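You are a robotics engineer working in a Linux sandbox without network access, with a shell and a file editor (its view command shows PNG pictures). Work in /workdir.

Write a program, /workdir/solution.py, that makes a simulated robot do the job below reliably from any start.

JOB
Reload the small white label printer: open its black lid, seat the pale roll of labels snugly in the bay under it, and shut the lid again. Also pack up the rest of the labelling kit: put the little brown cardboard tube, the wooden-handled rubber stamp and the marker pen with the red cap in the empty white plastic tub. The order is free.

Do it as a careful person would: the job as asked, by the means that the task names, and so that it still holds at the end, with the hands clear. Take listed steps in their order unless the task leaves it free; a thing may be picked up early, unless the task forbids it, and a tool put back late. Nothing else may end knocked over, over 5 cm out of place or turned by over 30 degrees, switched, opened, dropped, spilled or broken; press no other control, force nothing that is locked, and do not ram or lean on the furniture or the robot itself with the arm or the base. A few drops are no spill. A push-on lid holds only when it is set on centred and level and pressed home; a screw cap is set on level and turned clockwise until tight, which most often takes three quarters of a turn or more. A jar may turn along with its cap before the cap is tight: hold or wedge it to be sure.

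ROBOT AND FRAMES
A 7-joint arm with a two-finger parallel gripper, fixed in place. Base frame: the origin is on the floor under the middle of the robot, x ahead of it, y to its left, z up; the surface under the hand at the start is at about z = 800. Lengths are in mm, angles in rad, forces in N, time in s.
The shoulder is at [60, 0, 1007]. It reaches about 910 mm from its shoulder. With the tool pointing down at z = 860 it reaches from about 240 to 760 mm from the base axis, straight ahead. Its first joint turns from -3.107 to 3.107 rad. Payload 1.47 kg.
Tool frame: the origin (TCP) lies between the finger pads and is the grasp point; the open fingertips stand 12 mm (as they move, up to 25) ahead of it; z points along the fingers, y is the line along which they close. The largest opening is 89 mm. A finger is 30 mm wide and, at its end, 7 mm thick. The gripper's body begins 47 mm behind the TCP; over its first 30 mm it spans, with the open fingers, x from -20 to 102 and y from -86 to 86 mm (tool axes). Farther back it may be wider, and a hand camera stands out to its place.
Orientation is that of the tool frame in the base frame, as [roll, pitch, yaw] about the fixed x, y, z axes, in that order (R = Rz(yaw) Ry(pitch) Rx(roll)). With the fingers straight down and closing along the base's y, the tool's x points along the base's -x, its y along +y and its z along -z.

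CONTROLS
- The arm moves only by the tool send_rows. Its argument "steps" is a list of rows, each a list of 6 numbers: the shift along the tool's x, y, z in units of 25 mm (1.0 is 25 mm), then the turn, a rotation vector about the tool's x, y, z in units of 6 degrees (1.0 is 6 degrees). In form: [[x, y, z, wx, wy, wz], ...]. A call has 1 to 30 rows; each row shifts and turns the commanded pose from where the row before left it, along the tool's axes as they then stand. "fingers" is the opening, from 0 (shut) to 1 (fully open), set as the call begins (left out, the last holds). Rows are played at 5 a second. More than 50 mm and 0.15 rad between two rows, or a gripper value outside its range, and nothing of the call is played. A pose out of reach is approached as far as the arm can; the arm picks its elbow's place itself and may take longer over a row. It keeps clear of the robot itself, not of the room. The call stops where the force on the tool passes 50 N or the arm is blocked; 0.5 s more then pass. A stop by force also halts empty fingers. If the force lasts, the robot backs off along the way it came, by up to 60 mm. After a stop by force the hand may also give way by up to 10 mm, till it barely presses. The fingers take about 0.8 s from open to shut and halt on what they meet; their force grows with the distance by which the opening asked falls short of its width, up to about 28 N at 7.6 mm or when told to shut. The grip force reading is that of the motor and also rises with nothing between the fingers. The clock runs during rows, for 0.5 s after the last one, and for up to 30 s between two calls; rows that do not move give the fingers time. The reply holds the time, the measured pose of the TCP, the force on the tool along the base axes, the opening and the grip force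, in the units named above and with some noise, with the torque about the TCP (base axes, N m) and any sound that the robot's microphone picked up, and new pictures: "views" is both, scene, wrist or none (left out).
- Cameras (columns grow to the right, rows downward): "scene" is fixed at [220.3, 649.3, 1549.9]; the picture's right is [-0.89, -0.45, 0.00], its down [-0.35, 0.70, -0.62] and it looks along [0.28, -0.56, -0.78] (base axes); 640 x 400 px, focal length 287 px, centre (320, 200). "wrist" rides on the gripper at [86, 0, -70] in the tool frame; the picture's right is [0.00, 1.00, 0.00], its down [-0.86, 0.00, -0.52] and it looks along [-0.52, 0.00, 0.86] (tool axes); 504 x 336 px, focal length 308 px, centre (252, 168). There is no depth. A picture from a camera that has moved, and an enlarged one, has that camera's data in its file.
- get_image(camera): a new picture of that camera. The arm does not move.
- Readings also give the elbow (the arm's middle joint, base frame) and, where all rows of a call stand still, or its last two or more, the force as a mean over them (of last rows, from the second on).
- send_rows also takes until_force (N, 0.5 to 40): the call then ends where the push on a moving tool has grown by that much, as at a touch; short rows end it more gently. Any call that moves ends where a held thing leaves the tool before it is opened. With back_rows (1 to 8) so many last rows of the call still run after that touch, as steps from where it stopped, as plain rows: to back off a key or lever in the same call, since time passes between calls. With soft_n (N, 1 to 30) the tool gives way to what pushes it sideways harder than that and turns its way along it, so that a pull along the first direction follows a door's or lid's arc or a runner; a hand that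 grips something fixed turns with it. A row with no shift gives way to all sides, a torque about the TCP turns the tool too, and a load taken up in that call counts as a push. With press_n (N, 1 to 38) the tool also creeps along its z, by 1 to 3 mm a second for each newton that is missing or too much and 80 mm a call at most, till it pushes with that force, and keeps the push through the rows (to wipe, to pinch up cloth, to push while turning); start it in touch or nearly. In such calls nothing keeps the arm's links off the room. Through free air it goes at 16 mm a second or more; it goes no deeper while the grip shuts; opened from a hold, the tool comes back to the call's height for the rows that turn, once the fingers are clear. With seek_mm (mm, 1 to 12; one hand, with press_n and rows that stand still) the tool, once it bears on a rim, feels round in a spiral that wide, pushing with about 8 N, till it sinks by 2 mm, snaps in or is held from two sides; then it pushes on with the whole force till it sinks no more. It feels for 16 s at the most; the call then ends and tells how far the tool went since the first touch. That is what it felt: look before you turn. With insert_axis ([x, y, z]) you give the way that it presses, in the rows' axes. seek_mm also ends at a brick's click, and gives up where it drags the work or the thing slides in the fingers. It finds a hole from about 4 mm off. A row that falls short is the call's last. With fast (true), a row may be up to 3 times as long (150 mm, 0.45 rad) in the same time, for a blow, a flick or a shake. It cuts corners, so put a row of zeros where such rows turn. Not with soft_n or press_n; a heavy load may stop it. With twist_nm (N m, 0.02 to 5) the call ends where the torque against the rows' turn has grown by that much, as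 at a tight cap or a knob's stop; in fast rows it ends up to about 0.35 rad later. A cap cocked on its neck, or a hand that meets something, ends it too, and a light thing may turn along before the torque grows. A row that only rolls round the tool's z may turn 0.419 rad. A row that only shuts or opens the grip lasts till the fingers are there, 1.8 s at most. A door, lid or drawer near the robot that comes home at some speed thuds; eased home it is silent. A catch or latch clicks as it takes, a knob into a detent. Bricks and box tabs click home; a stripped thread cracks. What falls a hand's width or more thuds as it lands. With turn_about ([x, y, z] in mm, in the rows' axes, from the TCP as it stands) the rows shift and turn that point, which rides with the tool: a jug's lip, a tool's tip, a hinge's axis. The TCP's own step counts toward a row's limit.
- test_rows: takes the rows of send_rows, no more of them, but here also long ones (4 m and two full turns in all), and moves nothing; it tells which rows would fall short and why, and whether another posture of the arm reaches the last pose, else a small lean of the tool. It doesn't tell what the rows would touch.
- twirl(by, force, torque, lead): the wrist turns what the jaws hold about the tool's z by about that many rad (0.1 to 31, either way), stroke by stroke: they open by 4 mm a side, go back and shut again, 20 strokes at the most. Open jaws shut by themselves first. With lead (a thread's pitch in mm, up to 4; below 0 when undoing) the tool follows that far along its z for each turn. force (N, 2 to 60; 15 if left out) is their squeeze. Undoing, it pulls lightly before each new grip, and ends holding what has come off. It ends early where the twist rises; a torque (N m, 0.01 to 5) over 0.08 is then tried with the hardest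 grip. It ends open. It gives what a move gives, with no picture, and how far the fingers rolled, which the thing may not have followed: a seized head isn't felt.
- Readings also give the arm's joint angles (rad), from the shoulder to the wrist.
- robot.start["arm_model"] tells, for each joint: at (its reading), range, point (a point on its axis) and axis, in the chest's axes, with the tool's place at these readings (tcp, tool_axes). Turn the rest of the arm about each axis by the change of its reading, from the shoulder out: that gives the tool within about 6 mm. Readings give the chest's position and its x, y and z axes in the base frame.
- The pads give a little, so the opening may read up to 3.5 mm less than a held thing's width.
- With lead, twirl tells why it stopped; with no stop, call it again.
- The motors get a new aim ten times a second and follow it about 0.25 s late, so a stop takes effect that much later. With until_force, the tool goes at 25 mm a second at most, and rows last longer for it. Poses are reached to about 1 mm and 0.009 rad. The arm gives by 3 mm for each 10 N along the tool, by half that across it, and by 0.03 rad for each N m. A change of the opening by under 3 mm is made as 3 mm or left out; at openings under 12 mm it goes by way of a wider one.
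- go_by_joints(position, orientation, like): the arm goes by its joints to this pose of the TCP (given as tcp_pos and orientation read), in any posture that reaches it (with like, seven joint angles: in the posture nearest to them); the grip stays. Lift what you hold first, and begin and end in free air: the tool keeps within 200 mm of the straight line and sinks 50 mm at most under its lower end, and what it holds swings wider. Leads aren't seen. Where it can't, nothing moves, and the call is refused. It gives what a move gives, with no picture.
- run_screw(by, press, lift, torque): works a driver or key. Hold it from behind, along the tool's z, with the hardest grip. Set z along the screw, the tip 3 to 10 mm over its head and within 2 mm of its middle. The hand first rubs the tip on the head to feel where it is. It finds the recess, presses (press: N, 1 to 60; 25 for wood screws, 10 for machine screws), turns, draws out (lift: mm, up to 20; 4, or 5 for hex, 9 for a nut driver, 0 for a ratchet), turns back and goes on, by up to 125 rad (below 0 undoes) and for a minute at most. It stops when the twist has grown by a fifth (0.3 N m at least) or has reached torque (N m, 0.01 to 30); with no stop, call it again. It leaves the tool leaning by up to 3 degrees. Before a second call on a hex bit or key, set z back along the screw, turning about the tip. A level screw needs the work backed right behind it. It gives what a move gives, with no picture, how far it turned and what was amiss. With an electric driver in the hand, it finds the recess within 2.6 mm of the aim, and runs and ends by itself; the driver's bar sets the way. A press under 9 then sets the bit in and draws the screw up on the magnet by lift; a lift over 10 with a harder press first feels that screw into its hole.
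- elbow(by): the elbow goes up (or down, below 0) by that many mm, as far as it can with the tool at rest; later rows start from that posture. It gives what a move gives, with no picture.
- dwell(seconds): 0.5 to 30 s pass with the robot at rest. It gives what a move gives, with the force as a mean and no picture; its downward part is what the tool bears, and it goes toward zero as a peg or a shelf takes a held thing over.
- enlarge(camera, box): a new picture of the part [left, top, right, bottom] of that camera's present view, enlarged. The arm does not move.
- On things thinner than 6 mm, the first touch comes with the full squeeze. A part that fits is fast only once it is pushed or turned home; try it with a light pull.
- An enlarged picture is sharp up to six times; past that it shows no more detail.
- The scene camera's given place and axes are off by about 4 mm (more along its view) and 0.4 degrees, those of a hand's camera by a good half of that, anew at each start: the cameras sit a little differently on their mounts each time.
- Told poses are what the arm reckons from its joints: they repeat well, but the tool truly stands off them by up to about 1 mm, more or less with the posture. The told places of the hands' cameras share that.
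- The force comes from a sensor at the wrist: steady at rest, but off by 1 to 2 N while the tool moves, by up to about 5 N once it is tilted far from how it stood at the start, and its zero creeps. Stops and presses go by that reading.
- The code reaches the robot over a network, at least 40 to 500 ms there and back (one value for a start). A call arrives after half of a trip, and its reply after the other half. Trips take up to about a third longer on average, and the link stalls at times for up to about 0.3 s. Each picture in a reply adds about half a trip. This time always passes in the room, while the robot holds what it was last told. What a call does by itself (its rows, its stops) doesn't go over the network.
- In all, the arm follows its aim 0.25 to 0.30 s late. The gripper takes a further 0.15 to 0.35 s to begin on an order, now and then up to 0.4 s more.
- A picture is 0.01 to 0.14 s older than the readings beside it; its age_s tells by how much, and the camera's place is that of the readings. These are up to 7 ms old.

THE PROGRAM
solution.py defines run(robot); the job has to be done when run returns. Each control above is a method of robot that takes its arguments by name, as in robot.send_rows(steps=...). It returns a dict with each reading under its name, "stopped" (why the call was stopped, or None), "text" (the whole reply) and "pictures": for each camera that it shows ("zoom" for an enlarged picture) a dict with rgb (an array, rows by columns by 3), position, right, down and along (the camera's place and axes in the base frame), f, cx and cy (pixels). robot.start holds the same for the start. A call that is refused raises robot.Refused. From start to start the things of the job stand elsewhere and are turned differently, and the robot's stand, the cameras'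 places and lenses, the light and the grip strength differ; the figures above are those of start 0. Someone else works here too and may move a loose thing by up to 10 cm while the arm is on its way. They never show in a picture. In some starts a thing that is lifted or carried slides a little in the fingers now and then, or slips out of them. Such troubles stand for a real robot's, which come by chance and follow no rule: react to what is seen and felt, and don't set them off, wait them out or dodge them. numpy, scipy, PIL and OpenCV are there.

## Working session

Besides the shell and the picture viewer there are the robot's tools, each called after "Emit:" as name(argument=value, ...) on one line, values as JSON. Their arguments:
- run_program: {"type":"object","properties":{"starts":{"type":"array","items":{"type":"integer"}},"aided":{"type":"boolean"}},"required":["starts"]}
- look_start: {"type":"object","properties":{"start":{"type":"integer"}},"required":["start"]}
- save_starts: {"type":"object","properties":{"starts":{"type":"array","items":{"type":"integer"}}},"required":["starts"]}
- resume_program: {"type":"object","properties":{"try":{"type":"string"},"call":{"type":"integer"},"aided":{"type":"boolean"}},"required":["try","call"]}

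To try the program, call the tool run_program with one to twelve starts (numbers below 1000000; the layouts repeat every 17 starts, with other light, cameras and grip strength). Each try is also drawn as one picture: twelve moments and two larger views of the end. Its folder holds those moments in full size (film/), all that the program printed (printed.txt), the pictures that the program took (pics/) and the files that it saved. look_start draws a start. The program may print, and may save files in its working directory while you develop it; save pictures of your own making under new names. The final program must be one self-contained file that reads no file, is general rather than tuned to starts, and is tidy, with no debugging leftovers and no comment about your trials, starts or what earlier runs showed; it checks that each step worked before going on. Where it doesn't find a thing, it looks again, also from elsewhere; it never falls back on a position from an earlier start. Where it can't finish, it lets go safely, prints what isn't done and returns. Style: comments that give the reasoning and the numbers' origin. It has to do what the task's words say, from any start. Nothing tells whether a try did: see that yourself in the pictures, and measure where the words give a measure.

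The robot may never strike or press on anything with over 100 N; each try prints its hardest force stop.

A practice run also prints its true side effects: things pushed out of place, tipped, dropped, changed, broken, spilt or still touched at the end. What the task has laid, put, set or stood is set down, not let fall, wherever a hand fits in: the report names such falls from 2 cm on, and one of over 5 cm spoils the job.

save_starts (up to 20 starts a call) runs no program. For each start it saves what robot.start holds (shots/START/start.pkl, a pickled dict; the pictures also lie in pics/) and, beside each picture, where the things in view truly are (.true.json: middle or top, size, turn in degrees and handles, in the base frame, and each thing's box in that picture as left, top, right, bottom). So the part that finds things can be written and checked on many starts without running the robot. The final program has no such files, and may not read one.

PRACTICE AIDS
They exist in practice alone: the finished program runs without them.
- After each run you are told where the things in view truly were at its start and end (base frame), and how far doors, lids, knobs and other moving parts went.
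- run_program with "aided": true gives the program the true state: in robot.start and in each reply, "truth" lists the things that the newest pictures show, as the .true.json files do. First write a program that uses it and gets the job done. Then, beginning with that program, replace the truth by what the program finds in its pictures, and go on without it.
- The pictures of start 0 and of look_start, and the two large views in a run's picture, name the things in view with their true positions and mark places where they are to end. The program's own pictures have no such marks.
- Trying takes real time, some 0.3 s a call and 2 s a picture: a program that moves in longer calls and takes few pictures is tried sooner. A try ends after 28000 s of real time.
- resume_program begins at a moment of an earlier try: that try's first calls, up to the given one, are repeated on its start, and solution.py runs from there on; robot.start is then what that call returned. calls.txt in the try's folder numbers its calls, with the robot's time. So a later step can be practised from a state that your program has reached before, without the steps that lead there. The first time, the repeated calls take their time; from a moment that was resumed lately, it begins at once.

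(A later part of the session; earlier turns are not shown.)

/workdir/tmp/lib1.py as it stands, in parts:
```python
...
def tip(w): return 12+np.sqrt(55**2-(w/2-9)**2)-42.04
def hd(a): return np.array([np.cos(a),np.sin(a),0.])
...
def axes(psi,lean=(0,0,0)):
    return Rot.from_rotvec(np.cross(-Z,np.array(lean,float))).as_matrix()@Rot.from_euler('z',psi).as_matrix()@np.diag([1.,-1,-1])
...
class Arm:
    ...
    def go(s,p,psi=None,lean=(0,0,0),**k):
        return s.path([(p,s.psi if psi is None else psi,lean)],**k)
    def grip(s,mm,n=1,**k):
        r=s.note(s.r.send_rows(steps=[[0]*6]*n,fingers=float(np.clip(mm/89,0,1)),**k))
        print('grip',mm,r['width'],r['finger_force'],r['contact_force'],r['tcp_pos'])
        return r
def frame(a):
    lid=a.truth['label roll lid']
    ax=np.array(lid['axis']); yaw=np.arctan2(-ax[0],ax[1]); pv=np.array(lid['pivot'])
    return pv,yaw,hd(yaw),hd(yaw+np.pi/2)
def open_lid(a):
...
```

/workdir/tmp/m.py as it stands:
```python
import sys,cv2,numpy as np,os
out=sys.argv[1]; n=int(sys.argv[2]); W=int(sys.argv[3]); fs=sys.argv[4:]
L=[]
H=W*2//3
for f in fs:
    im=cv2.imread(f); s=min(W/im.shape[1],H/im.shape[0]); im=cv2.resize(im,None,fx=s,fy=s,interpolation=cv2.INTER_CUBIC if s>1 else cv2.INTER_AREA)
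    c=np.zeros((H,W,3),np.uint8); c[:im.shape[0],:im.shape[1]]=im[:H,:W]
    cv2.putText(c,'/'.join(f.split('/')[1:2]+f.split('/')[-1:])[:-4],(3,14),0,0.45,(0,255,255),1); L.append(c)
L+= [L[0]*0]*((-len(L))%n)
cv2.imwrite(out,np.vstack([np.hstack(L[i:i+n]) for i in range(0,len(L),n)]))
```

Emit:
run_program(starts=[6], aided=true)

```text
start 6: the program ran to its end; ended at 161 s after 110 calls; force stops 0; side effects: none; picture: runs/006_start6/film.png
truly, at the start (base frame, mm): label roll lid middle [458.0, 125.0, 876.0], turned to -0.0 degrees (shut 0.0, open 105.0); label roll middle [330.0, 291.0, 824.0], turned -62.0 degrees; label roll bay top [462.0, 125.0, 814.0], turned -83.0 degrees; spent roll core middle [519.0, 289.0, 806.0], turned -108.0 degrees; empty white tub middle [727.0, 78.0, 830.0], turned 97.0 degrees; rubber stamp middle [271.0, 420.0, 839.0], turned 163.0 degrees; marker pen middle [488.0, 364.0, 809.0], turned 16.0 degrees; avocado middle [598.0, -140.0, 953.0], turned 129.0 degrees; lettuce middle [462.0, -251.0, 920.0], turned 97.0 degrees; avocado middle [624.0, -88.0, 942.0], turned -131.0 degrees; avocado middle [665.0, -83.0, 977.0], turned 87.0 degrees; avocado middle [660.0, -147.0, 955.0], turned 108.0 degrees; avocado middle [627.0, -142.0, 905.0], turned -71.0 degrees; label printer middle [410.0, 119.0, 836.0], turned -83.0 degrees; avocado middle [672.0, -61.0, 921.0], turned 119.0 degrees; avocado middle [704.0, -89.0, 958.0], turned 88.0 degrees
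truly, at the end (base frame, mm): label roll lid middle [517.0, 131.0, 916.0], turned to 105.0 degrees (shut 0.0, open 105.0); label roll middle [330.0, 291.0, 824.0], turned -62.0 degrees; spent roll core middle [519.0, 289.0, 806.0], turned -108.0 degrees; empty white tub middle [727.0, 78.0, 830.0], turned 97.0 degrees; rubber stamp middle [271.0, 420.0, 839.0], turned 163.0 degrees; marker pen middle [488.0, 364.0, 809.0], turned 16.0 degrees; lime middle [680.0, 403.0, 853.0], turned -43.0 degrees; lime middle [644.0, 431.0, 831.0], turned 108.0 degrees; lime middle [646.0, 379.0, 828.0], turned -135.0 degrees; lime middle [692.0, 355.0, 856.0], turned -162.0 degrees; lime middle [665.0, 323.0, 829.0], turned 180.0 degrees; lime tub middle [679.0, 383.0, 835.0], turned 100.0 degrees; avocado middle [619.0, 547.0, 835.0], turned 0.0 degrees; lime middle [697.0, 445.0, 831.0], turned 171.0 degrees; avocado middle [653.0, 592.0, 859.0], turned 77.0 degrees; avocado middle [610.0, 626.0, 833.0], turned 20.0 degrees
truly, parts that move: label roll lid turns from 0 (shut) to 105 (open) degrees: -0 at the start, -0 to 105 on the way, 105 at the end
.0, 875.0]
grip 44 43.9 0.6 [-2.0, 0.5, 6.1] [463.7, 125.2, 907.6]
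1.5707963267948966 44 43.2 tip z 884.2 [-3.0, 0.2, 2.6] stopped in row 4: the force on the tool changed by as much as was asked; the commanded pose now lies on the row's line, as far along as the tool got 105.0 [506.0, 131.0, 875.0]
grip 40 40.3 1.3 [-2.3, 2.2, 8.5] [463.0, 125.5, 909.2]
1.5707963267948966 40 39.6 tip z 884.6 [-2.6, -0.5, 2.1] stopped in row 3: the force on the tool changed by as much as was asked; the commanded pose now lies on the row's line, as far along as the tool got 105.0 [506.0, 130.0, 875.0]
grip 34 34.6 1.6 [-1.5, 0.5, 10.3] [467.9, 127.6, 910.3]
1.5707963267948966 34 33.5 tip z 885.7 [-3.2, -0.6, 3.0] stopped in row 3: the force on the tool changed by as much as was asked; the commanded pose now lies on the row's line, as far along as the tool got 105.0 [506.0, 131.0, 875.0]
grip 26 26.6 2.4 [-1.4, 0.4, 14.1] [468.0, 127.7, 912.7]
1.5707963267948966 26 25.9 tip z 887.5 [-2.8, 0.6, 2.9] stopped in row 3: the force on the tool changed by as much as was asked; the commanded pose now lies on the row's line, as far along as the tool got 105.0 [505.0, 130.0, 875.0]
grip 16 17.6 3.7 [0.5, 1.5, 16.4] [468.9, 127.6, 913.0]
1.5707963267948966 16 15.8 tip z 887.6 [0.1, -0.2, -0.2] stopped in row 3: the force on the tool changed by as much as was asked; the commanded pose now lies on the row's line, as far along as the tool got 105.0 [505.0, 130.0, 875.0]
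grip 4 3.2 0.1 [0.3, -0.4, -0.4] [463.8, 127.0, 902.9]
1.5707963267948966 4 3.2 tip z 873.0 [0.4, -0.3, -0.2] stopped in row 4: the force on the tool changed by as much as was asked; the commanded pose now lies on the row's line, as far along as the tool got 105.0 [505.0, 130.0, 875.0]
go [ 530.5  465.8 1120.2] err [-17.1 -80.6 -29.8] 0.514 F [0.0, -0.5, -1.1] w 88.9 0.0 t 150.6 None [0.4 0.9 0.5 0.3 0.1 2.1 0.8]
grip 89 88.9 0.0 [0.6, -0.3, -0.5] [513.5, 385.4, 1090.9]
go [ 530.5  465.8 1120.2] err [-17.8 -77.9 -28.6] 0.494 F [0.6, -0.5, -0.7] w 47.9 0.0 t 153.9 None [0.4 0.9 0.5 0.4 0.1 2.  0.8]
grip 48 47.9 0.0 [0.6, -0.5, -0.3] [512.7, 387.9, 1091.6]
go [ 530.5  465.8 1120.2] err [-17.8 -77.6 -29. ] 0.488 F [0.3, -0.4, -0.3] w 11.9 0.0 t 157.0 None [0.4 0.9 0.5 0.5 0.  2.  0.8]
grip 12 11.9 0.1 [0.2, -0.3, -0.4] [512.7, 388.3, 1091.2]
go [ 530.5  465.8 1120.2] err [-18.1 -76.3 -28.5] -1.058 F [0.2, -0.4, 0.1] w 11.9 0.1 t 159.6 None [0.4 0.9 0.5 0.4 0.  2.  0.8]
grip 12 11.9 0.1 [0.4, -0.3, -0.6] [512.1, 389.5, 1091.1]
```

```bash
cd /workdir; sed 's/stopped in row \([0-9]*\): the force on the tool changed.*tool got/TOUCH\1/' runs/006_start6/printed.txt | grep -v '^grip' | cut -c1-200 | head -42;  ls runs/006_start6/pics/*zoom.png; python3 tmp/m.py tmp/a.png 3 600 $(ls runs/006_start6/pics/*zoom.png)
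```

```text
go [ 450.  200. 1100.] err [ 0.6  0.6 -1.3] 0.002 F [-0.1, 0.0, -0.5] w 88.9 0.1 t 6.6 None [-0.5 -0.2  0.9  1.8  0.2  1.5  0. ]
[450.1, 200.4, 1099.3] [-3.141, 0.0, 0.298]
[450.1, 200.3, 1098.9] [-3.141, 0.0, 0.298]
[449.8, 200.2, 1099.4] [-3.141, 0.0, 0.298]
[450.3, 199.9, 1099.4] [-3.141, 0.0, 0.298]
[450.1, 200.0, 1099.1] [-3.141, 0.0, 0.298]
[450.1, 200.4, 1099.2] [-3.141, 0.0, 0.298]
go [ 431.5  121.6 1075. ] err [-0.  -0.5 -0.9] 0.001 F [0.8, -0.1, -0.3] w 88.9 0.0 t 18.4 None [-0.6 -0.4  0.7  2.   0.3  1.4 -0.1]
go [408.7 118.8 955.9] err [ 0.1 -0.2  0.9] 0.003 F [0.6, -0.1, 0.8] w 50.0 0.1 t 19.8 None [-0.3 -0.7  0.6  2.7  0.5  0.8 -0.1]
go [424.  120.7 908.3] err [ 0.6  0.2 -0.4] -0.003 F [-0.1, 0.1, 0.2] w 50.0 0.0 t 22.6 None [-0.3 -0.5  0.7  2.7  0.5  0.6 -0.1]
go [482.5 127.8 957.3] err [-0.4 -0.5 -0.3] -0.0 F [-2.1, 0.4, 0.6] w 32.0 26.8 t 28.4 None [-0.3  0.6  0.8  1.5 -0.2  1.9  0.4]
{'name': 'label roll lid', 'centre': [476.0, 127.0, 911.0], 'handles': [[469.0, 126.0, 939.0]], 'moves': 'turns', 'axis': [-0.12, 0.99, 0.0], 'pivot': [500.0, 130.0, 875.0], 'now': 54.6, 'shut_open': 
go [499.8 129.7 981.1] err [-0.6 -0.6 -0.8] 0.001 F [0.0, -0.1, -0.2] w 55.1 0.0 t 31.2 None [-0.3  0.6  0.7  1.3 -0.2  2.   0.4]
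go [ 421.6  120.4 1005. ] err [0.6 0.1 0. ] 0.001 F [0.2, -0.2, 0.9] w 0.0 20.9 t 33.0 None [-0.5 -0.5  0.7  2.2  0.3  1.3 -0.1]
go [420.6 120.4 955. ] err [0.3 0.1 0.4] 0.003 F [0.1, -0.5, 0.6] w 0.0 20.9 t 34.2 None [-0.5 -0.4  0.8  2.4  0.3  1.1 -0.1]
go [498.  129.8 955. ] err [-0.  -0.3  0.2] -0.006 F [-3.9, -0.7, 1.4] w 0.0 21.3 t 38.2 None [-0.6 -0.   0.9  2.1  0.   1.1  0.1]
{'name': 'label roll lid', 'centre': [512.0, 131.0, 916.0], 'handles': [[530.0, 134.0, 940.0]], 'moves': 'turns', 'axis': [-0.12, 0.99, 0.0], 'pivot': [500.0, 130.0, 875.0], 'now': 105.0, 'shut_open':
go [470.2 126.4 955. ] err [0.8 0.  0.4] -0.002 F [0.6, 0.1, 0.0] w 0.0 20.8 t 39.2 None [-0.6 -0.2  0.9  2.2  0.2  1.1  0.1]
go [ 470.2  126.4 1015. ] err [-0.4  0.6  0.1] 0.005 F [0.6, -0.4, 0.2] w 0.0 20.5 t 40.3 None [-0.6 -0.3  0.8  2.1  0.2  1.2  0. ]
0 52 52.6 tip z 865.1 [-0.1, 0.1, 1.0] TOUCH9 105.0 [500.0, 130.0, 875.0]
0 48 48.2 tip z 865.2 [0.1, -0.1, 0.6] TOUCH8 105.0 [500.0, 130.0, 875.0]
0 44 44.3 tip z 864.8 [0.3, 0.1, 0.6] TOUCH9 105.0 [500.0, 130.0, 875.0]
0 40 40.3 tip z 840.4 [0.5, -0.2, 0.0] TOUCH17 104.6 [500.0, 130.0, 875.0]
0 34 33.8 tip z 828.7 [-0.3, -0.3, 1.5] TOUCH20 104.1 [500.0, 130.0, 875.0]
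0 26 26.3 tip z 826.1 [1.9, 0.2, 2.1] TOUCH1 104.0 [500.0, 130.0, 875.0]
0 16 16.6 tip z 825.5 [2.1, 0.2, 2.0] TOUCH20 102.5 [500.0, 130.0, 875.0]
0 4 4.7 tip z 824.8 [2.7, -0.4, 5.0] None 102.5 [500.0, 130.0, 875.0]
1.5707963267948966 52 42.5 tip z 882.4 [-1.8, -0.9, 7.0] TOUCH5 105.0 [505.0, 131.0, 875.0]
1.5707963267948966 48 47.2 tip z 881.9 [-3.0, -0.9, 1.9] TOUCH4 105.0 [506.0, 131.0, 875.0]
1.5707963267948966 44 43.2 tip z 884.2 [-3.0, 0.2, 2.6] TOUCH4 105.0 [506.0, 131.0, 875.0]
1.5707963267948966 40 39.6 tip z 884.6 [-2.6, -0.5, 2.1] TOUCH3 105.0 [506.0, 130.0, 875.0]
1.5707963267948966 34 33.5 tip z 885.7 [-3.2, -0.6, 3.0] TOUCH3 105.0 [506.0, 131.0, 875.0]
1.5707963267948966 26 25.9 tip z 887.5 [-2.8, 0.6, 2.9] TOUCH3 105.0 [505.0, 130.0, 875.0]
1.5707963267948966 16 15.8 tip z 887.6 [0.1, -0.2, -0.2] TOUCH3 105.0 [505.0, 130.0, 875.0]
1.5707963267948966 4 3.2 tip z 873.0 [0.4, -0.3, -0.2] TOUCH4 105.0 [505.0, 130.0, 875.0]
go [ 530.5  465.8 1120.2] err [-17.1 -80.6 -29.8] 0.514 F [0.0, -0.5, -1.1] w 88.9 0.0 t 150.6 None [0.4 0.9 0.5 0.3 0.1 2.1 0.8]
go [ 530.5  465.8 1120.2] err [-17.8 -77.9 -28.6] 0.494 F [0.6, -0.5, -0.7] w 47.9 0.0 t 153.9 None [0.4 0.9 0.5 0.4 0.1 2.  0.8]
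go [ 530.5  465.8 1120.2] err [-17.8 -77.6 -29. ] 0.488 F [0.3, -0.4, -0.3] w 11.9 0.0 t 157.0 None [0.4 0.9 0.5 0.5 0.  2.  0.8]
go [ 530.5  465.8 1120.2] err [-18.1 -76.3 -28.5] -1.058 F [0.2, -0.4, 0.1] w 11.9 0.1 t 159.6 None [0.4 0.9 0.5 0.4 0.  2.  0.8]
runs/006_start6/pics/044_zoom.png
runs/006_start6/pics/089_zoom.png
runs/006_start6/pics/123_zoom.png
runs/006_start6/pics/126_zoom.png
runs/006_start6/pics/130_zoom.png
runs/006_start6/pics/133_zoom.png
```

View /workdir/tmp/a.png

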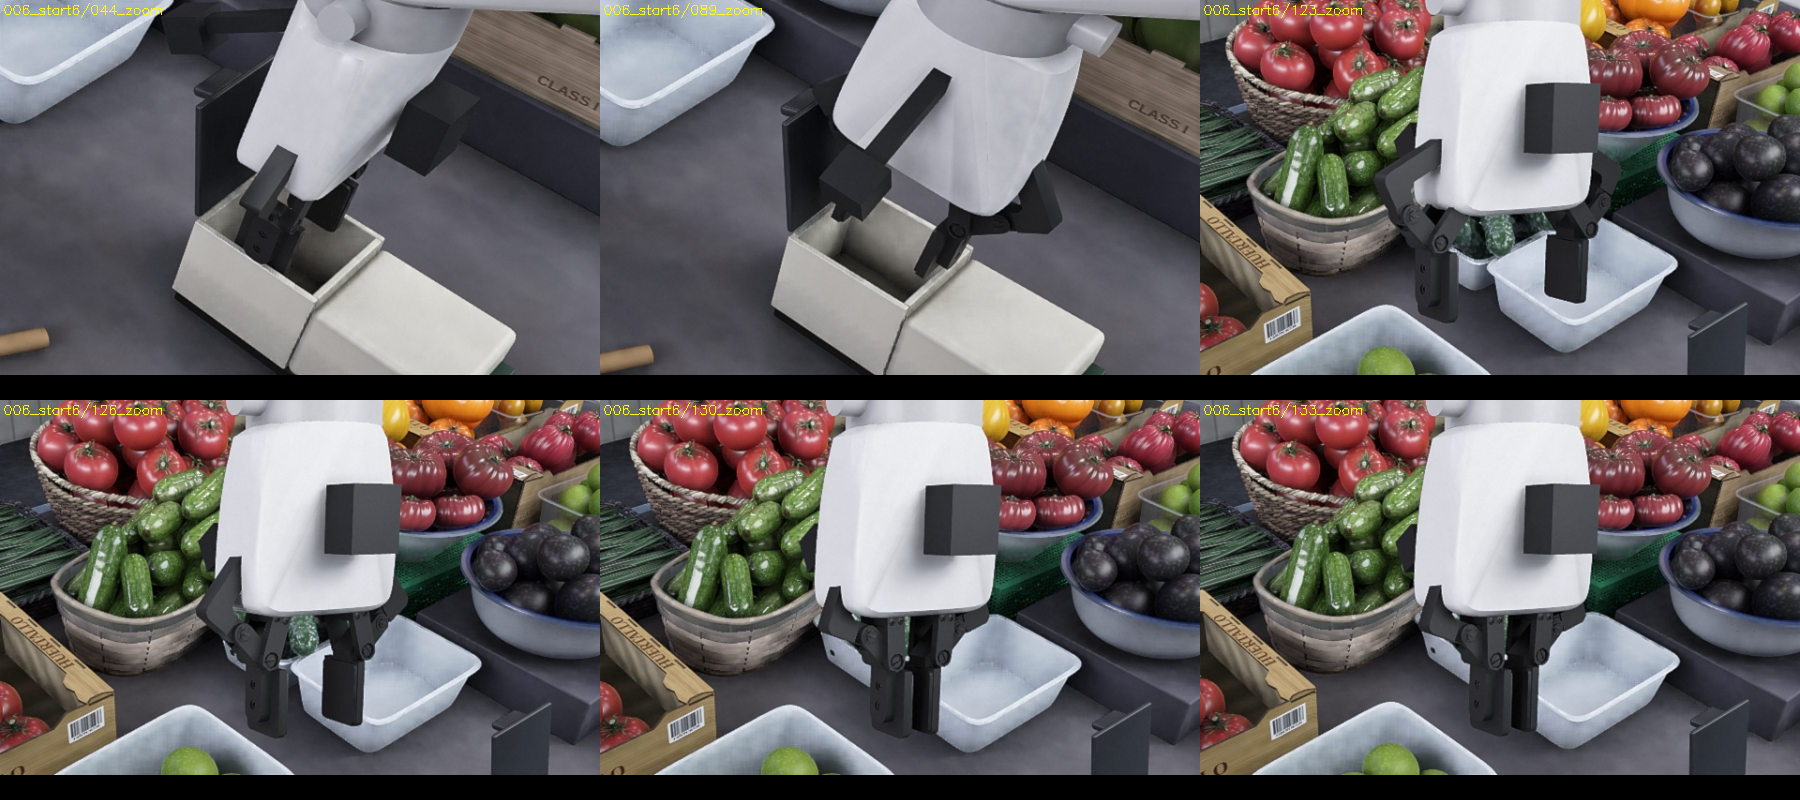

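```bash
cd /workdir; cat tmp/lib1.py > solution.py; cat >> solution.py <<'E'

def run(robot):
    a=Arm(robot)
    a.go([450,200,1100],0.3,views='wrist')
    T=dict(a.truth)
    for nm,d in (('rubber stamp',150),('marker pen',150),('spent roll core',130),('label roll',150),('empty white tub',260)):
        t=a.truth[nm]; c=np.array(t['centre']); y=np.radians(t['yaw']); az=np.arctan2(c[1],c[0])
        for k in (0,1):
            psi=az+(y+k*np.pi/2-az+np.pi/2)%np.pi-np.pi/2
            ln=hd(psi)*(0.54 if k==0 else (-0.35 if nm=='rubber stamp' else 0))
            R=axes(psi,ln); al=R@np.array([-0.5174,0,0.8558])
            p=c-al*(d+30)-R@np.array([86,0,-70])
            a.go([p[0],p[1],1030],psi,quiet=True); a.go(p,psi,ln,views='wrist'); 
            a.go([p[0],p[1],1030],psi,quiet=True)
    a.go([400,330,950],0.5)
    for w in (89,57,32,12,0):
        a.go([420,420,840],0.5,fingers=w/89,quiet=True); a.grip(w,n=4)
        a.go([420,420,800],step=2,until_force=3,quiet=True)
        r=robot.dwell(seconds=0.5); print('table',w,r['tcp_pos'],r['contact_force'],800+tip(w))
    a.go([420,420,1050],0.5)
    open_lid(a)
    t=a.truth['label roll']; c=np.array(t['centre']); y=np.radians(t['yaw']); az=np.arctan2(c[1],c[0])
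    psi=az+(y+np.pi/2-az+np.pi/2)%np.pi-np.pi/2
    a.go([c[0],c[1],1020],psi,fingers=75/89,views='wrist')
    g=np.array([c[0],c[1],848-12+tip(57)])
    a.go(g+Z*30,psi); a.go(g,psi,step=5,until_force=4,views='wrist'); a.grip(0,views='wrist')
    a.go(g+Z*170,psi,step=25,views='wrist'); print(a.truth['label roll'])
    pv,yaw,e,n=frame(a)
    b=pv-e*39
    a.go(b-e*70+Z*150,yaw,step=25,views='wrist'); print(a.truth['label roll'])
    a.go(b-e*3+Z*75,yaw,step=25,views='wrist')
    a.go(b-e*3+Z*10,yaw,step=3,until_force=3,views='wrist'); print(a.truth['label roll'],'tip',a.p[2]-tip(57))
    a.go(a.p+Z*1,yaw)
    r=a.grip(66,n=4,views='wrist'); print(r['text']); print(a.truth['label roll'])
    a.go(b-e*3+Z*110,yaw,views='wrist')
    a.go(b-e*86+Z*130,yaw,views='wrist',fingers=1)
    a.go(b-e*120+Z*100,yaw,e*0.54,views='wrist',fingers=1)
E
```

```text
(no output)
```

Emit:
run_program(starts=[6], aided=true)

```text
start 6: the program ran to its end; ended at 158 s after 79 calls; force stops 0; side effects: none; picture: runs/007_start6/film.png
truly, at the start (base frame, mm): label roll lid middle [458.0, 125.0, 876.0], turned to -0.0 degrees (shut 0.0, open 105.0); label roll middle [330.0, 291.0, 824.0], turned -62.0 degrees; label roll bay top [462.0, 125.0, 814.0], turned -83.0 degrees; spent roll core middle [519.0, 289.0, 806.0], turned -108.0 degrees; empty white tub middle [727.0, 78.0, 830.0], turned 97.0 degrees; rubber stamp middle [271.0, 420.0, 839.0], turned 163.0 degrees; marker pen middle [488.0, 364.0, 809.0], turned 16.0 degrees; avocado middle [598.0, -140.0, 953.0], turned 129.0 degrees; lettuce middle [462.0, -251.0, 920.0], turned 97.0 degrees; avocado middle [624.0, -88.0, 942.0], turned -131.0 degrees; avocado middle [665.0, -83.0, 977.0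], turned 87.0 degrees; avocado middle [660.0, -147.0, 955.0], turned 108.0 degrees; avocado middle [627.0, -142.0, 905.0], turned -71.0 degrees; label printer middle [410.0, 119.0, 836.0], turned -83.0 degrees; avocado middle [672.0, -61.0, 921.0], turned 119.0 degrees; avocado middle [704.0, -89.0, 958.0], turned 88.0 degrees
truly, at the end (base frame, mm): label roll lid middle [513.0, 132.0, 916.0], turned to 105.0 degrees (shut 0.0, open 105.0); label roll middle [459.0, 126.0, 838.0], turned -83.0 degrees; label roll bay top [463.0, 126.0, 814.0], turned -83.0 degrees; spent roll core middle [519.0, 289.0, 806.0], turned -108.0 degrees; empty white tub middle [727.0, 78.0, 830.0], turned 97.0 degrees; rubber stamp middle [271.0, 420.0, 839.0], turned 163.0 degrees; marker pen middle [488.0, 364.0, 809.0], turned 16.0 degrees; label printer middle [410.0, 119.0, 836.0], turned -83.0 degrees; avocado middle [624.0, -88.0, 942.0], turned -131.0 degrees; avocado middle [598.0, -140.0, 953.0], turned 129.0 degrees; avocado middle [665.0, -83.0, 977.0], turned 87.0 degrees; avocado middle [672.0, -61.0, 921.0], turned 119.0 degrees; lettuce middle [462.0, -251.0, 920.0], turned 97.0 degrees; avocado middle [707.0, -38.0, 955.0], turned 98.0 degrees; avocado middle [660.0, -147.0, 955.0], turned 108.0 degrees; lime middle [665.0, 323.0, 829.0], turned 180.0 degrees
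truly, parts that move: label roll lid turns from 0 (shut) to 105 (open) degrees: -0 at the start, -0 to 105 on the way, 105 at the end
  0.9  0.5]
go [330.  291.  857.4] err [ 0.3 -0.1 -0.8] 0.0 F [0.5, -0.4, 0.0] w 74.5 0.0 t 137.6 None [-1.3  0.1  2.2  2.5 -0.1  0.8  0.4]
grip 0 56.9 26.4 [0.5, -0.3, -0.3] [330.3, 291.4, 857.0]
go [ 330.   291.  1027.4] err [-1.1 -0.2  0.2] 0.0 F [0.4, -0.3, -1.1] w 56.9 26.6 t 142.0 None [-1.4  0.4  2.4  2.1 -0.3  1.3  0.6]
{'name': 'label roll', 'centre': [328.0, 291.0, 994.0], 'size': [57.0, 48.0, 48.0], 'yaw': -62.0, 'tilt': 0, 'foot_top_z': [971.0, 1018.0]}
go [ 392.8  117.9 1025. ] err [ 0.3  0.2 -0.5] 0.001 F [0.5, -0.5, -1.3] w 56.9 26.8 t 144.4 None [-1.7  0.7  2.3  2.3 -0.5  1.4  0.7]
{'name': 'label roll', 'centre': [392.0, 118.0, 992.0], 'size': [57.0, 48.0, 48.0], 'yaw': -83.0, 'tilt': 0, 'foot_top_z': [968.0, 1015.0]}
go [459.3 125.9 950. ] err [0.9 0.2 0.5] 0.001 F [0.3, -0.4, -0.9] w 56.9 26.8 t 145.9 None [-1.6  0.4  2.   2.2 -0.4  1.1  0.5]
go [459.3 125.9 885. ] err [ 1.1 -0.   8.2] 0.001 F [-0.1, -1.7, 1.5] w 56.9 26.4 t 150.9 stopped in row 20: the force on the tool changed by as much as was asked; the commanded pose now lies on the row's line, as far along as the tool got [-1.4  0.3  1.8  2.3 -0.4  0.9  0.5]
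{'name': 'label roll', 'centre': [459.0, 126.0, 860.0], 'size': [57.0, 48.0, 48.0], 'yaw': -83.0, 'tilt': 0, 'foot_top_z': [836.0, 884.0]} tip 871.8128670836105
go [460.4 125.9 894.2] err [ 0.   0.1 -0.3] 0.001 F [0.2, -0.4, -1.2] w 56.9 27.4 t 151.8 None [-1.4  0.3  1.8  2.3 -0.4  0.9  0.5]
grip 66 66.2 0.0 [0.5, -0.4, -0.5] [460.4, 126.0, 893.9]
time_s: 153.7
tcp_pos: [460.4, 126.0, 893.9]
orientation: [-3.142, -0.002, 0.122]
contact_force: [0.5, -0.4, -0.5]
mean force: [0.33, -0.34, -0.45]
wrist_torque: [0.06, 0.06, -0.01]
width: 66.2
finger_force: 0.0
joint angles: [-1.436, 0.339, 1.792, 2.327, -0.415, 0.932, 0.503]
elbow: [122.0, -79.1, 1286.9]
joints allow a turn about the tool's z of: [2.793, -4.014]
chest position: [0.0, 0.2, 1007.2]
chest axes: [[1.0, 0.0, 0.0], [0.0, 1.0, 0.0], [0.0, 0.0, 1.0]]
{'name': 'label roll', 'centre': [459.0, 126.0, 838.0], 'size': [57.0, 48.0, 48.0], 'yaw': -83.0, 'tilt': 0, 'foot_top_z': [814.0, 862.0]}
go [459.3 125.9 985. ] err [ 0.3 -0.1 -0.2] 0.001 F [0.4, 0.2, -0.1] w 66.2 0.0 t 155.0 None [-1.6  0.5  2.   2.2 -0.4  1.2  0.5]
go [ 376.9  116.  1005. ] err [ 0.2 -0.2  1. ] -0.006 F [0.5, 0.1, -0.6] w 88.9 0.0 t 156.2 None [-1.8  0.7  2.4  2.4 -0.5  1.4  0.7]
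go [343.2 111.9 975. ] err [-0.7  0.7 -0.9] 0.002 F [0.7, -0.4, 0.3] w 88.9 0.1 t 157.7 None [-2.1  1.2  2.7  2.9 -0.9  1.   1. ]
```

```bash
cd /workdir; grep '^table' runs/007_start6/printed.txt; grep '^go' runs/007_start6/printed.txt | head -12 | cut -c1-150; ls runs/007_start6/pics/*wrist.png | xargs -n1 basename | tr '\n' ' '; python3 tmp/m.py tmp/a.png 4 480 $(ls runs/007_start6/pics/*wrist.png | sed -n '3,12p') $(ls runs/007_start6/pics/*wrist.png | tail -10)
```

```text
table 89 [420.1, 419.8, 812.2] [0.2, -0.3, 0.4] 811.96892762259
table 57 [420.7, 419.9, 821.6] [0.3, -0.1, 0.0] 821.3871329163895
table 32 [420.0, 420.0, 824.9] [0.3, -0.4, 0.5] 824.5127267879434
table 12 [420.7, 420.5, 825.2] [0.3, -0.2, 0.4] 824.8781208709839
table 0 [420.3, 419.9, 824.2] [0.6, -0.3, 0.2] 824.2186398650022
go [ 450.  200. 1100.] err [ 0.6  0.6 -1.3] 0.002 F [-0.1, 0.0, -0.5] w 88.9 0.1 t 6.6 None [-0.5 -0.2  0.9  1.8  0.2  1.5  0. ]
go [235.5 430.8 914.8] err [ 0.5  0.6 -0.8] -0.002 F [0.3, -0.1, 0.3] w 88.9 0.0 t 11.2 None [ 0.3  0.3  1.2  2.1 -0.8  1.2  2.2]
go [281.4 454.  915.5] err [0.4 0.2 0.2] -0.004 F [0.2, -0.1, -0.5] w 88.9 0.1 t 17.4 None [ 0.4  0.7  0.9  1.5 -0.5  1.6  0.2]
go [452.3 353.8 884.8] err [-0.   1.3  0.4] 0.001 F [0.5, -0.2, 0.5] w 88.9 0.0 t 24.3 None [ 0.   0.1  0.8  2.3 -1.   0.4  1.3]
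go [486.  370.9 893. ] err [-0.4 -0.6 -0.5] -0.0 F [-0.3, 0.1, 0.2] w 88.9 0.0 t 30.8 None [-0.1  0.7  1.1  1.7 -0.6  1.1 -0.7]
go [507.5 253.7 861.8] err [-0.1 -0.1  0.5] 0.0 F [0.5, 0.2, 0.2] w 88.9 0.0 t 36.0 None [-0.8  0.4  1.3  2.4  0.1  0.3 -1. ]
go [515.9 290.  872.9] err [-0.2 -0.7  0.2] 0.005 F [0.1, -0.1, 0.3] w 88.9 0.0 t 42.4 None [-0.1  0.5  0.8  1.9 -0.4  1.   1.1]
go [347.4 258.2 899.8] err [ 0.3  0.3 -0.3] -0.001 F [0.3, 0.4, 0.3] w 88.9 0.0 t 50.0 None [-0.  -0.2  0.5  2.5  0.8  1.  -2.1]
go [336.3 294.3 908. ] err [0.6 0.3 0.1] 0.003 F [0.5, 0.2, 0.3] w 88.9 0.1 t 56.2 None [-0.4 -0.4  1.2  2.4  0.5  1.  -0. ]
go [ 722.5  114.4 1015.8] err [-5.5 -0.1  3.9] 0.017 F [0.2, -0.2, 0.4] w 88.9 0.0 t 63.5 None [-2.7 -1.   2.6  0.5  0.1  1.7  1.6]
go [ 790.6   85.8 1008.2] err [-71.2  24.3  12.6] -1.438 F [0.2, 0.1, 0.2] w 88.9 0.0 t 66.7 None [-2.8 -1.   2.8  0.5  0.1  1.7  1.4]
go [400. 330. 950.] err [-0.2  1.3  0. ] 0.003 F [0.4, -0.3, -0.1] w 88.9 0.0 t 71.2 None [-1.9 -0.   2.7  2.   0.   1.1  0.3]
000_wrist.png 002_wrist.png 005_wrist.png 009_wrist.png 013_wrist.png 017_wrist.png 021_wrist.png 025_wrist.png 029_wrist.png 033_wrist.png 038_wrist.png 041_wrist.png 072_wrist.png 073_wrist.png 076_wrist.png 077_wrist.png 081_wrist.png 083_wrist.png 086_wrist.png 087_wrist.png 089_wrist.png 091_wrist.png 092_wrist.png 093_wrist.png 094_wrist.png 098_wrist.png 100_wrist.png 101_wrist.png 102_wrist.png 
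```

View /workdir/tmp/a.png

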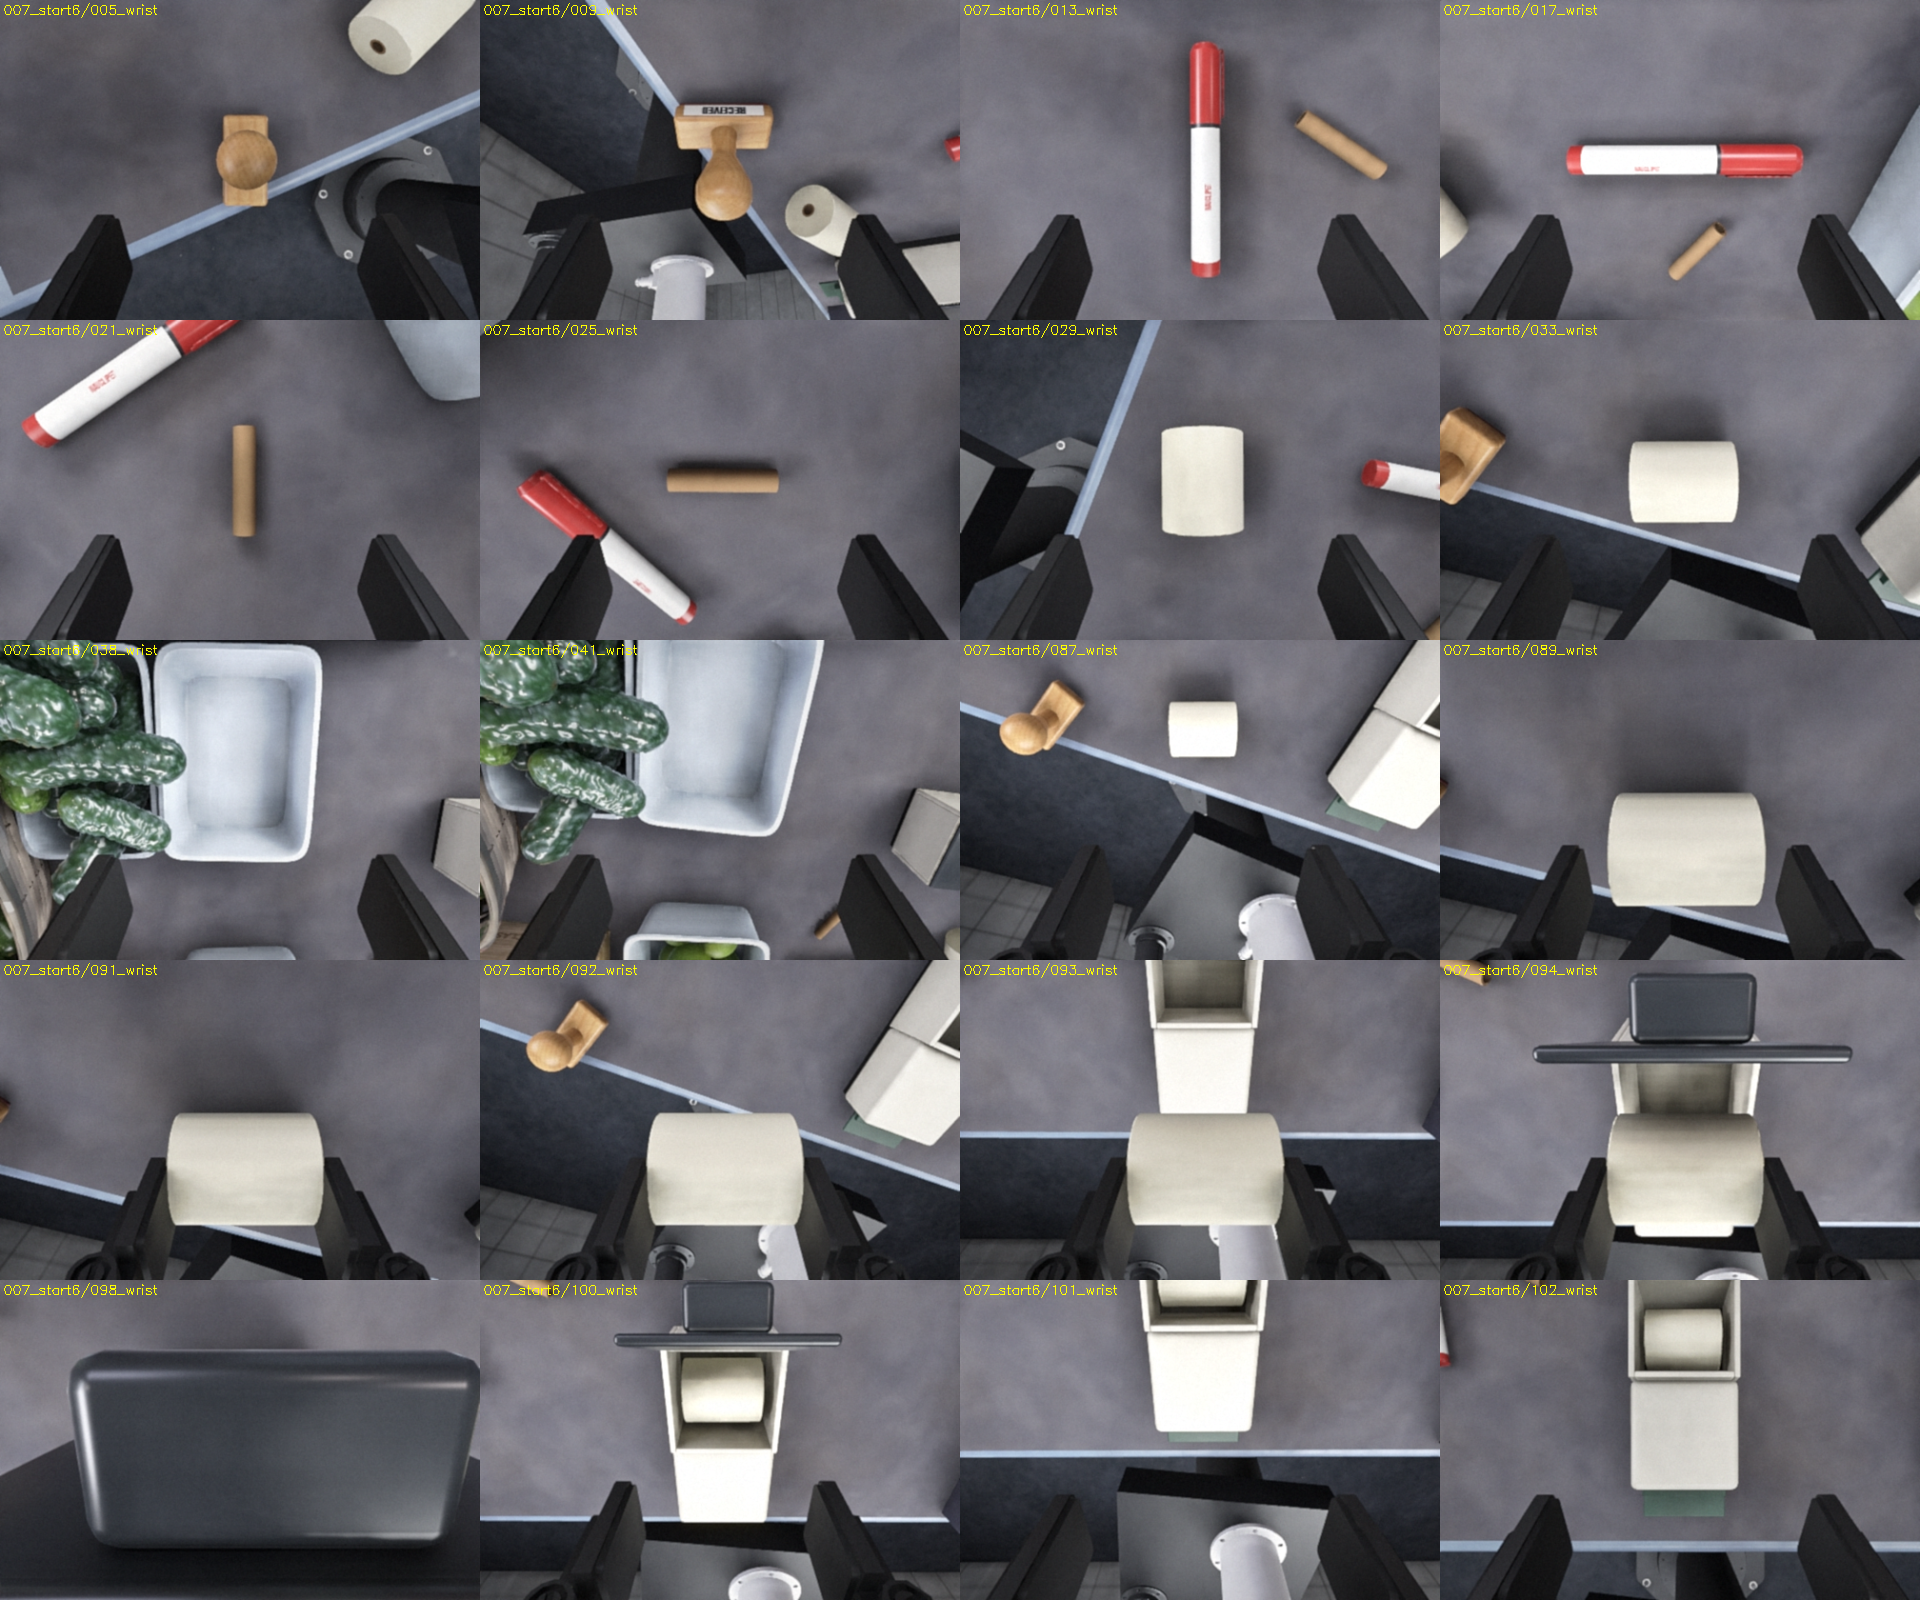

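```bash
cd /workdir; cat > tmp/geo.py <<'E'
import numpy as np, cv2, json
def load(f):
    c=json.load(open(f+'.json')); c={k:np.array(v) if isinstance(v,list) else v for k,v in c.items()}; c['im']=cv2.imread(f+'.png'); return c
def proj(c,P):
    d=P-c['position']; z=d@c['along']; return np.stack([c['cx']+c['f']*(d@c['right'])/z,c['cy']+c['f']*(d@c['down'])/z],-1)
def ortho(f,cen,yaw,z,ext,s=4):
    c=load(f); y=np.radians(yaw); e=np.array([np.cos(y),np.sin(y),0]); n=np.array([-e[1],e[0],0])
    u=np.arange(-ext[0]*s,ext[0]*s)/s; v=-np.arange(-ext[1]*s,ext[1]*s)/s
    P=np.array([cen[0],cen[1],z])+u[None,:,None]*e+v[:,None,None]*n
    uv=proj(c,P).astype(np.float32)-0.5
    o=cv2.remap(c['im'],uv[...,0],uv[...,1],cv2.INTER_CUBIC)
    for k in range(-200,201,10):
        x=int((k+ext[0])*s); yy=int((ext[1]-k)*s)
        g=o.copy(); cv2.line(g,(x,0),(x,9999),(0,255,0) if k%50 else (0,0,255),1); cv2.line(g,(0,yy),(9999,yy),(0,255,0) if k%50 else (0,0,255),1); o=cv2.addWeighted(o,.7,g,.3,0)
    cv2.putText(o,f'{f[-9:]} z={z}',(3,14),0,.5,(0,255,255),1)
    return o
def tile(L,n):
    H=max(i.shape[0] for i in L);W=max(i.shape[1] for i in L)
    L=[cv2.copyMakeBorder(i,0,H-i.shape[0],0,W-i.shape[1],0) for i in L]; L+=[L[0]*0]*((-len(L))%n)
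    return np.vstack([np.hstack(L[i:i+n]) for i in range(0,len(L),n)])
if __name__=='__main__':
    r='runs/007_start6/pics/'; q='runs/003_start0/pics/'
    L=[ortho(r+'038_wrist',(727,78),97,860,(100,75),3),ortho(r+'038_wrist',(727,78),97,805,(100,75),3),
       ortho(r+'013_wrist',(488,364),16,809,(75,56),4),
       ortho(r+'102_wrist',(410,119),7,872,(110,75),3),ortho(q+'001_wrist',(386,-29),-4,878,(110,75),3),ortho(r+'005_wrist',(271,420),163,862,(50,37),6),ortho(r+'005_wrist',(271,420),163,820,(50,37),6),
       ortho(q+'005_wrist',(386,-29),-4,866,(110,75),3),ortho(r+'102_wrist',(410,119),7,866,(110,75),3)]
    cv2.imwrite('tmp/a.png',tile(L,3))
    # vertical planes
    def vert(f,cen,yaw,off,ext,s):
        c=load(f); y=np.radians(yaw); e=np.array([np.cos(y),np.sin(y),0]); n=np.array([-e[1],e[0],0])
        u=np.arange(-ext[0]*s,ext[0]*s)/s; v=900-np.arange(0,110*s)/s
        P=np.array([cen[0],cen[1],0])+n*off+u[None,:,None]*e+v[:,None,None]*np.array([0,0,1])
        uv=proj(c,P).astype(np.float32)-0.5; o=cv2.remap(c['im'],uv[...,0],uv[...,1],cv2.INTER_CUBIC)
        for k in range(-200,201,10):
            x=int((k+ext[0])*s); yy=int((100-k)*s)
            g=o.copy(); cv2.line(g,(x,0),(x,9999),(0,255,0) if k%50 else (0,0,255),1); cv2.line(g,(0,yy),(9999,yy),(0,255,0) if k%50 else (0,0,255),1); o=cv2.addWeighted(o,.7,g,.3,0)
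        return o
    cv2.imwrite('tmp/b.png',tile([vert(q+'005_wrist',(386,-29),-4,39,(120,),3),vert(q+'007_wrist',(386,-29),-4,16,(120,),3),vert(r+'009_wrist',(271,420),163,-16,(60,),3),vert(r+'009_wrist',(271,420),163,0,(60,),3)],2))
E
python3 tmp/geo.py
```

```text
(no output)
```

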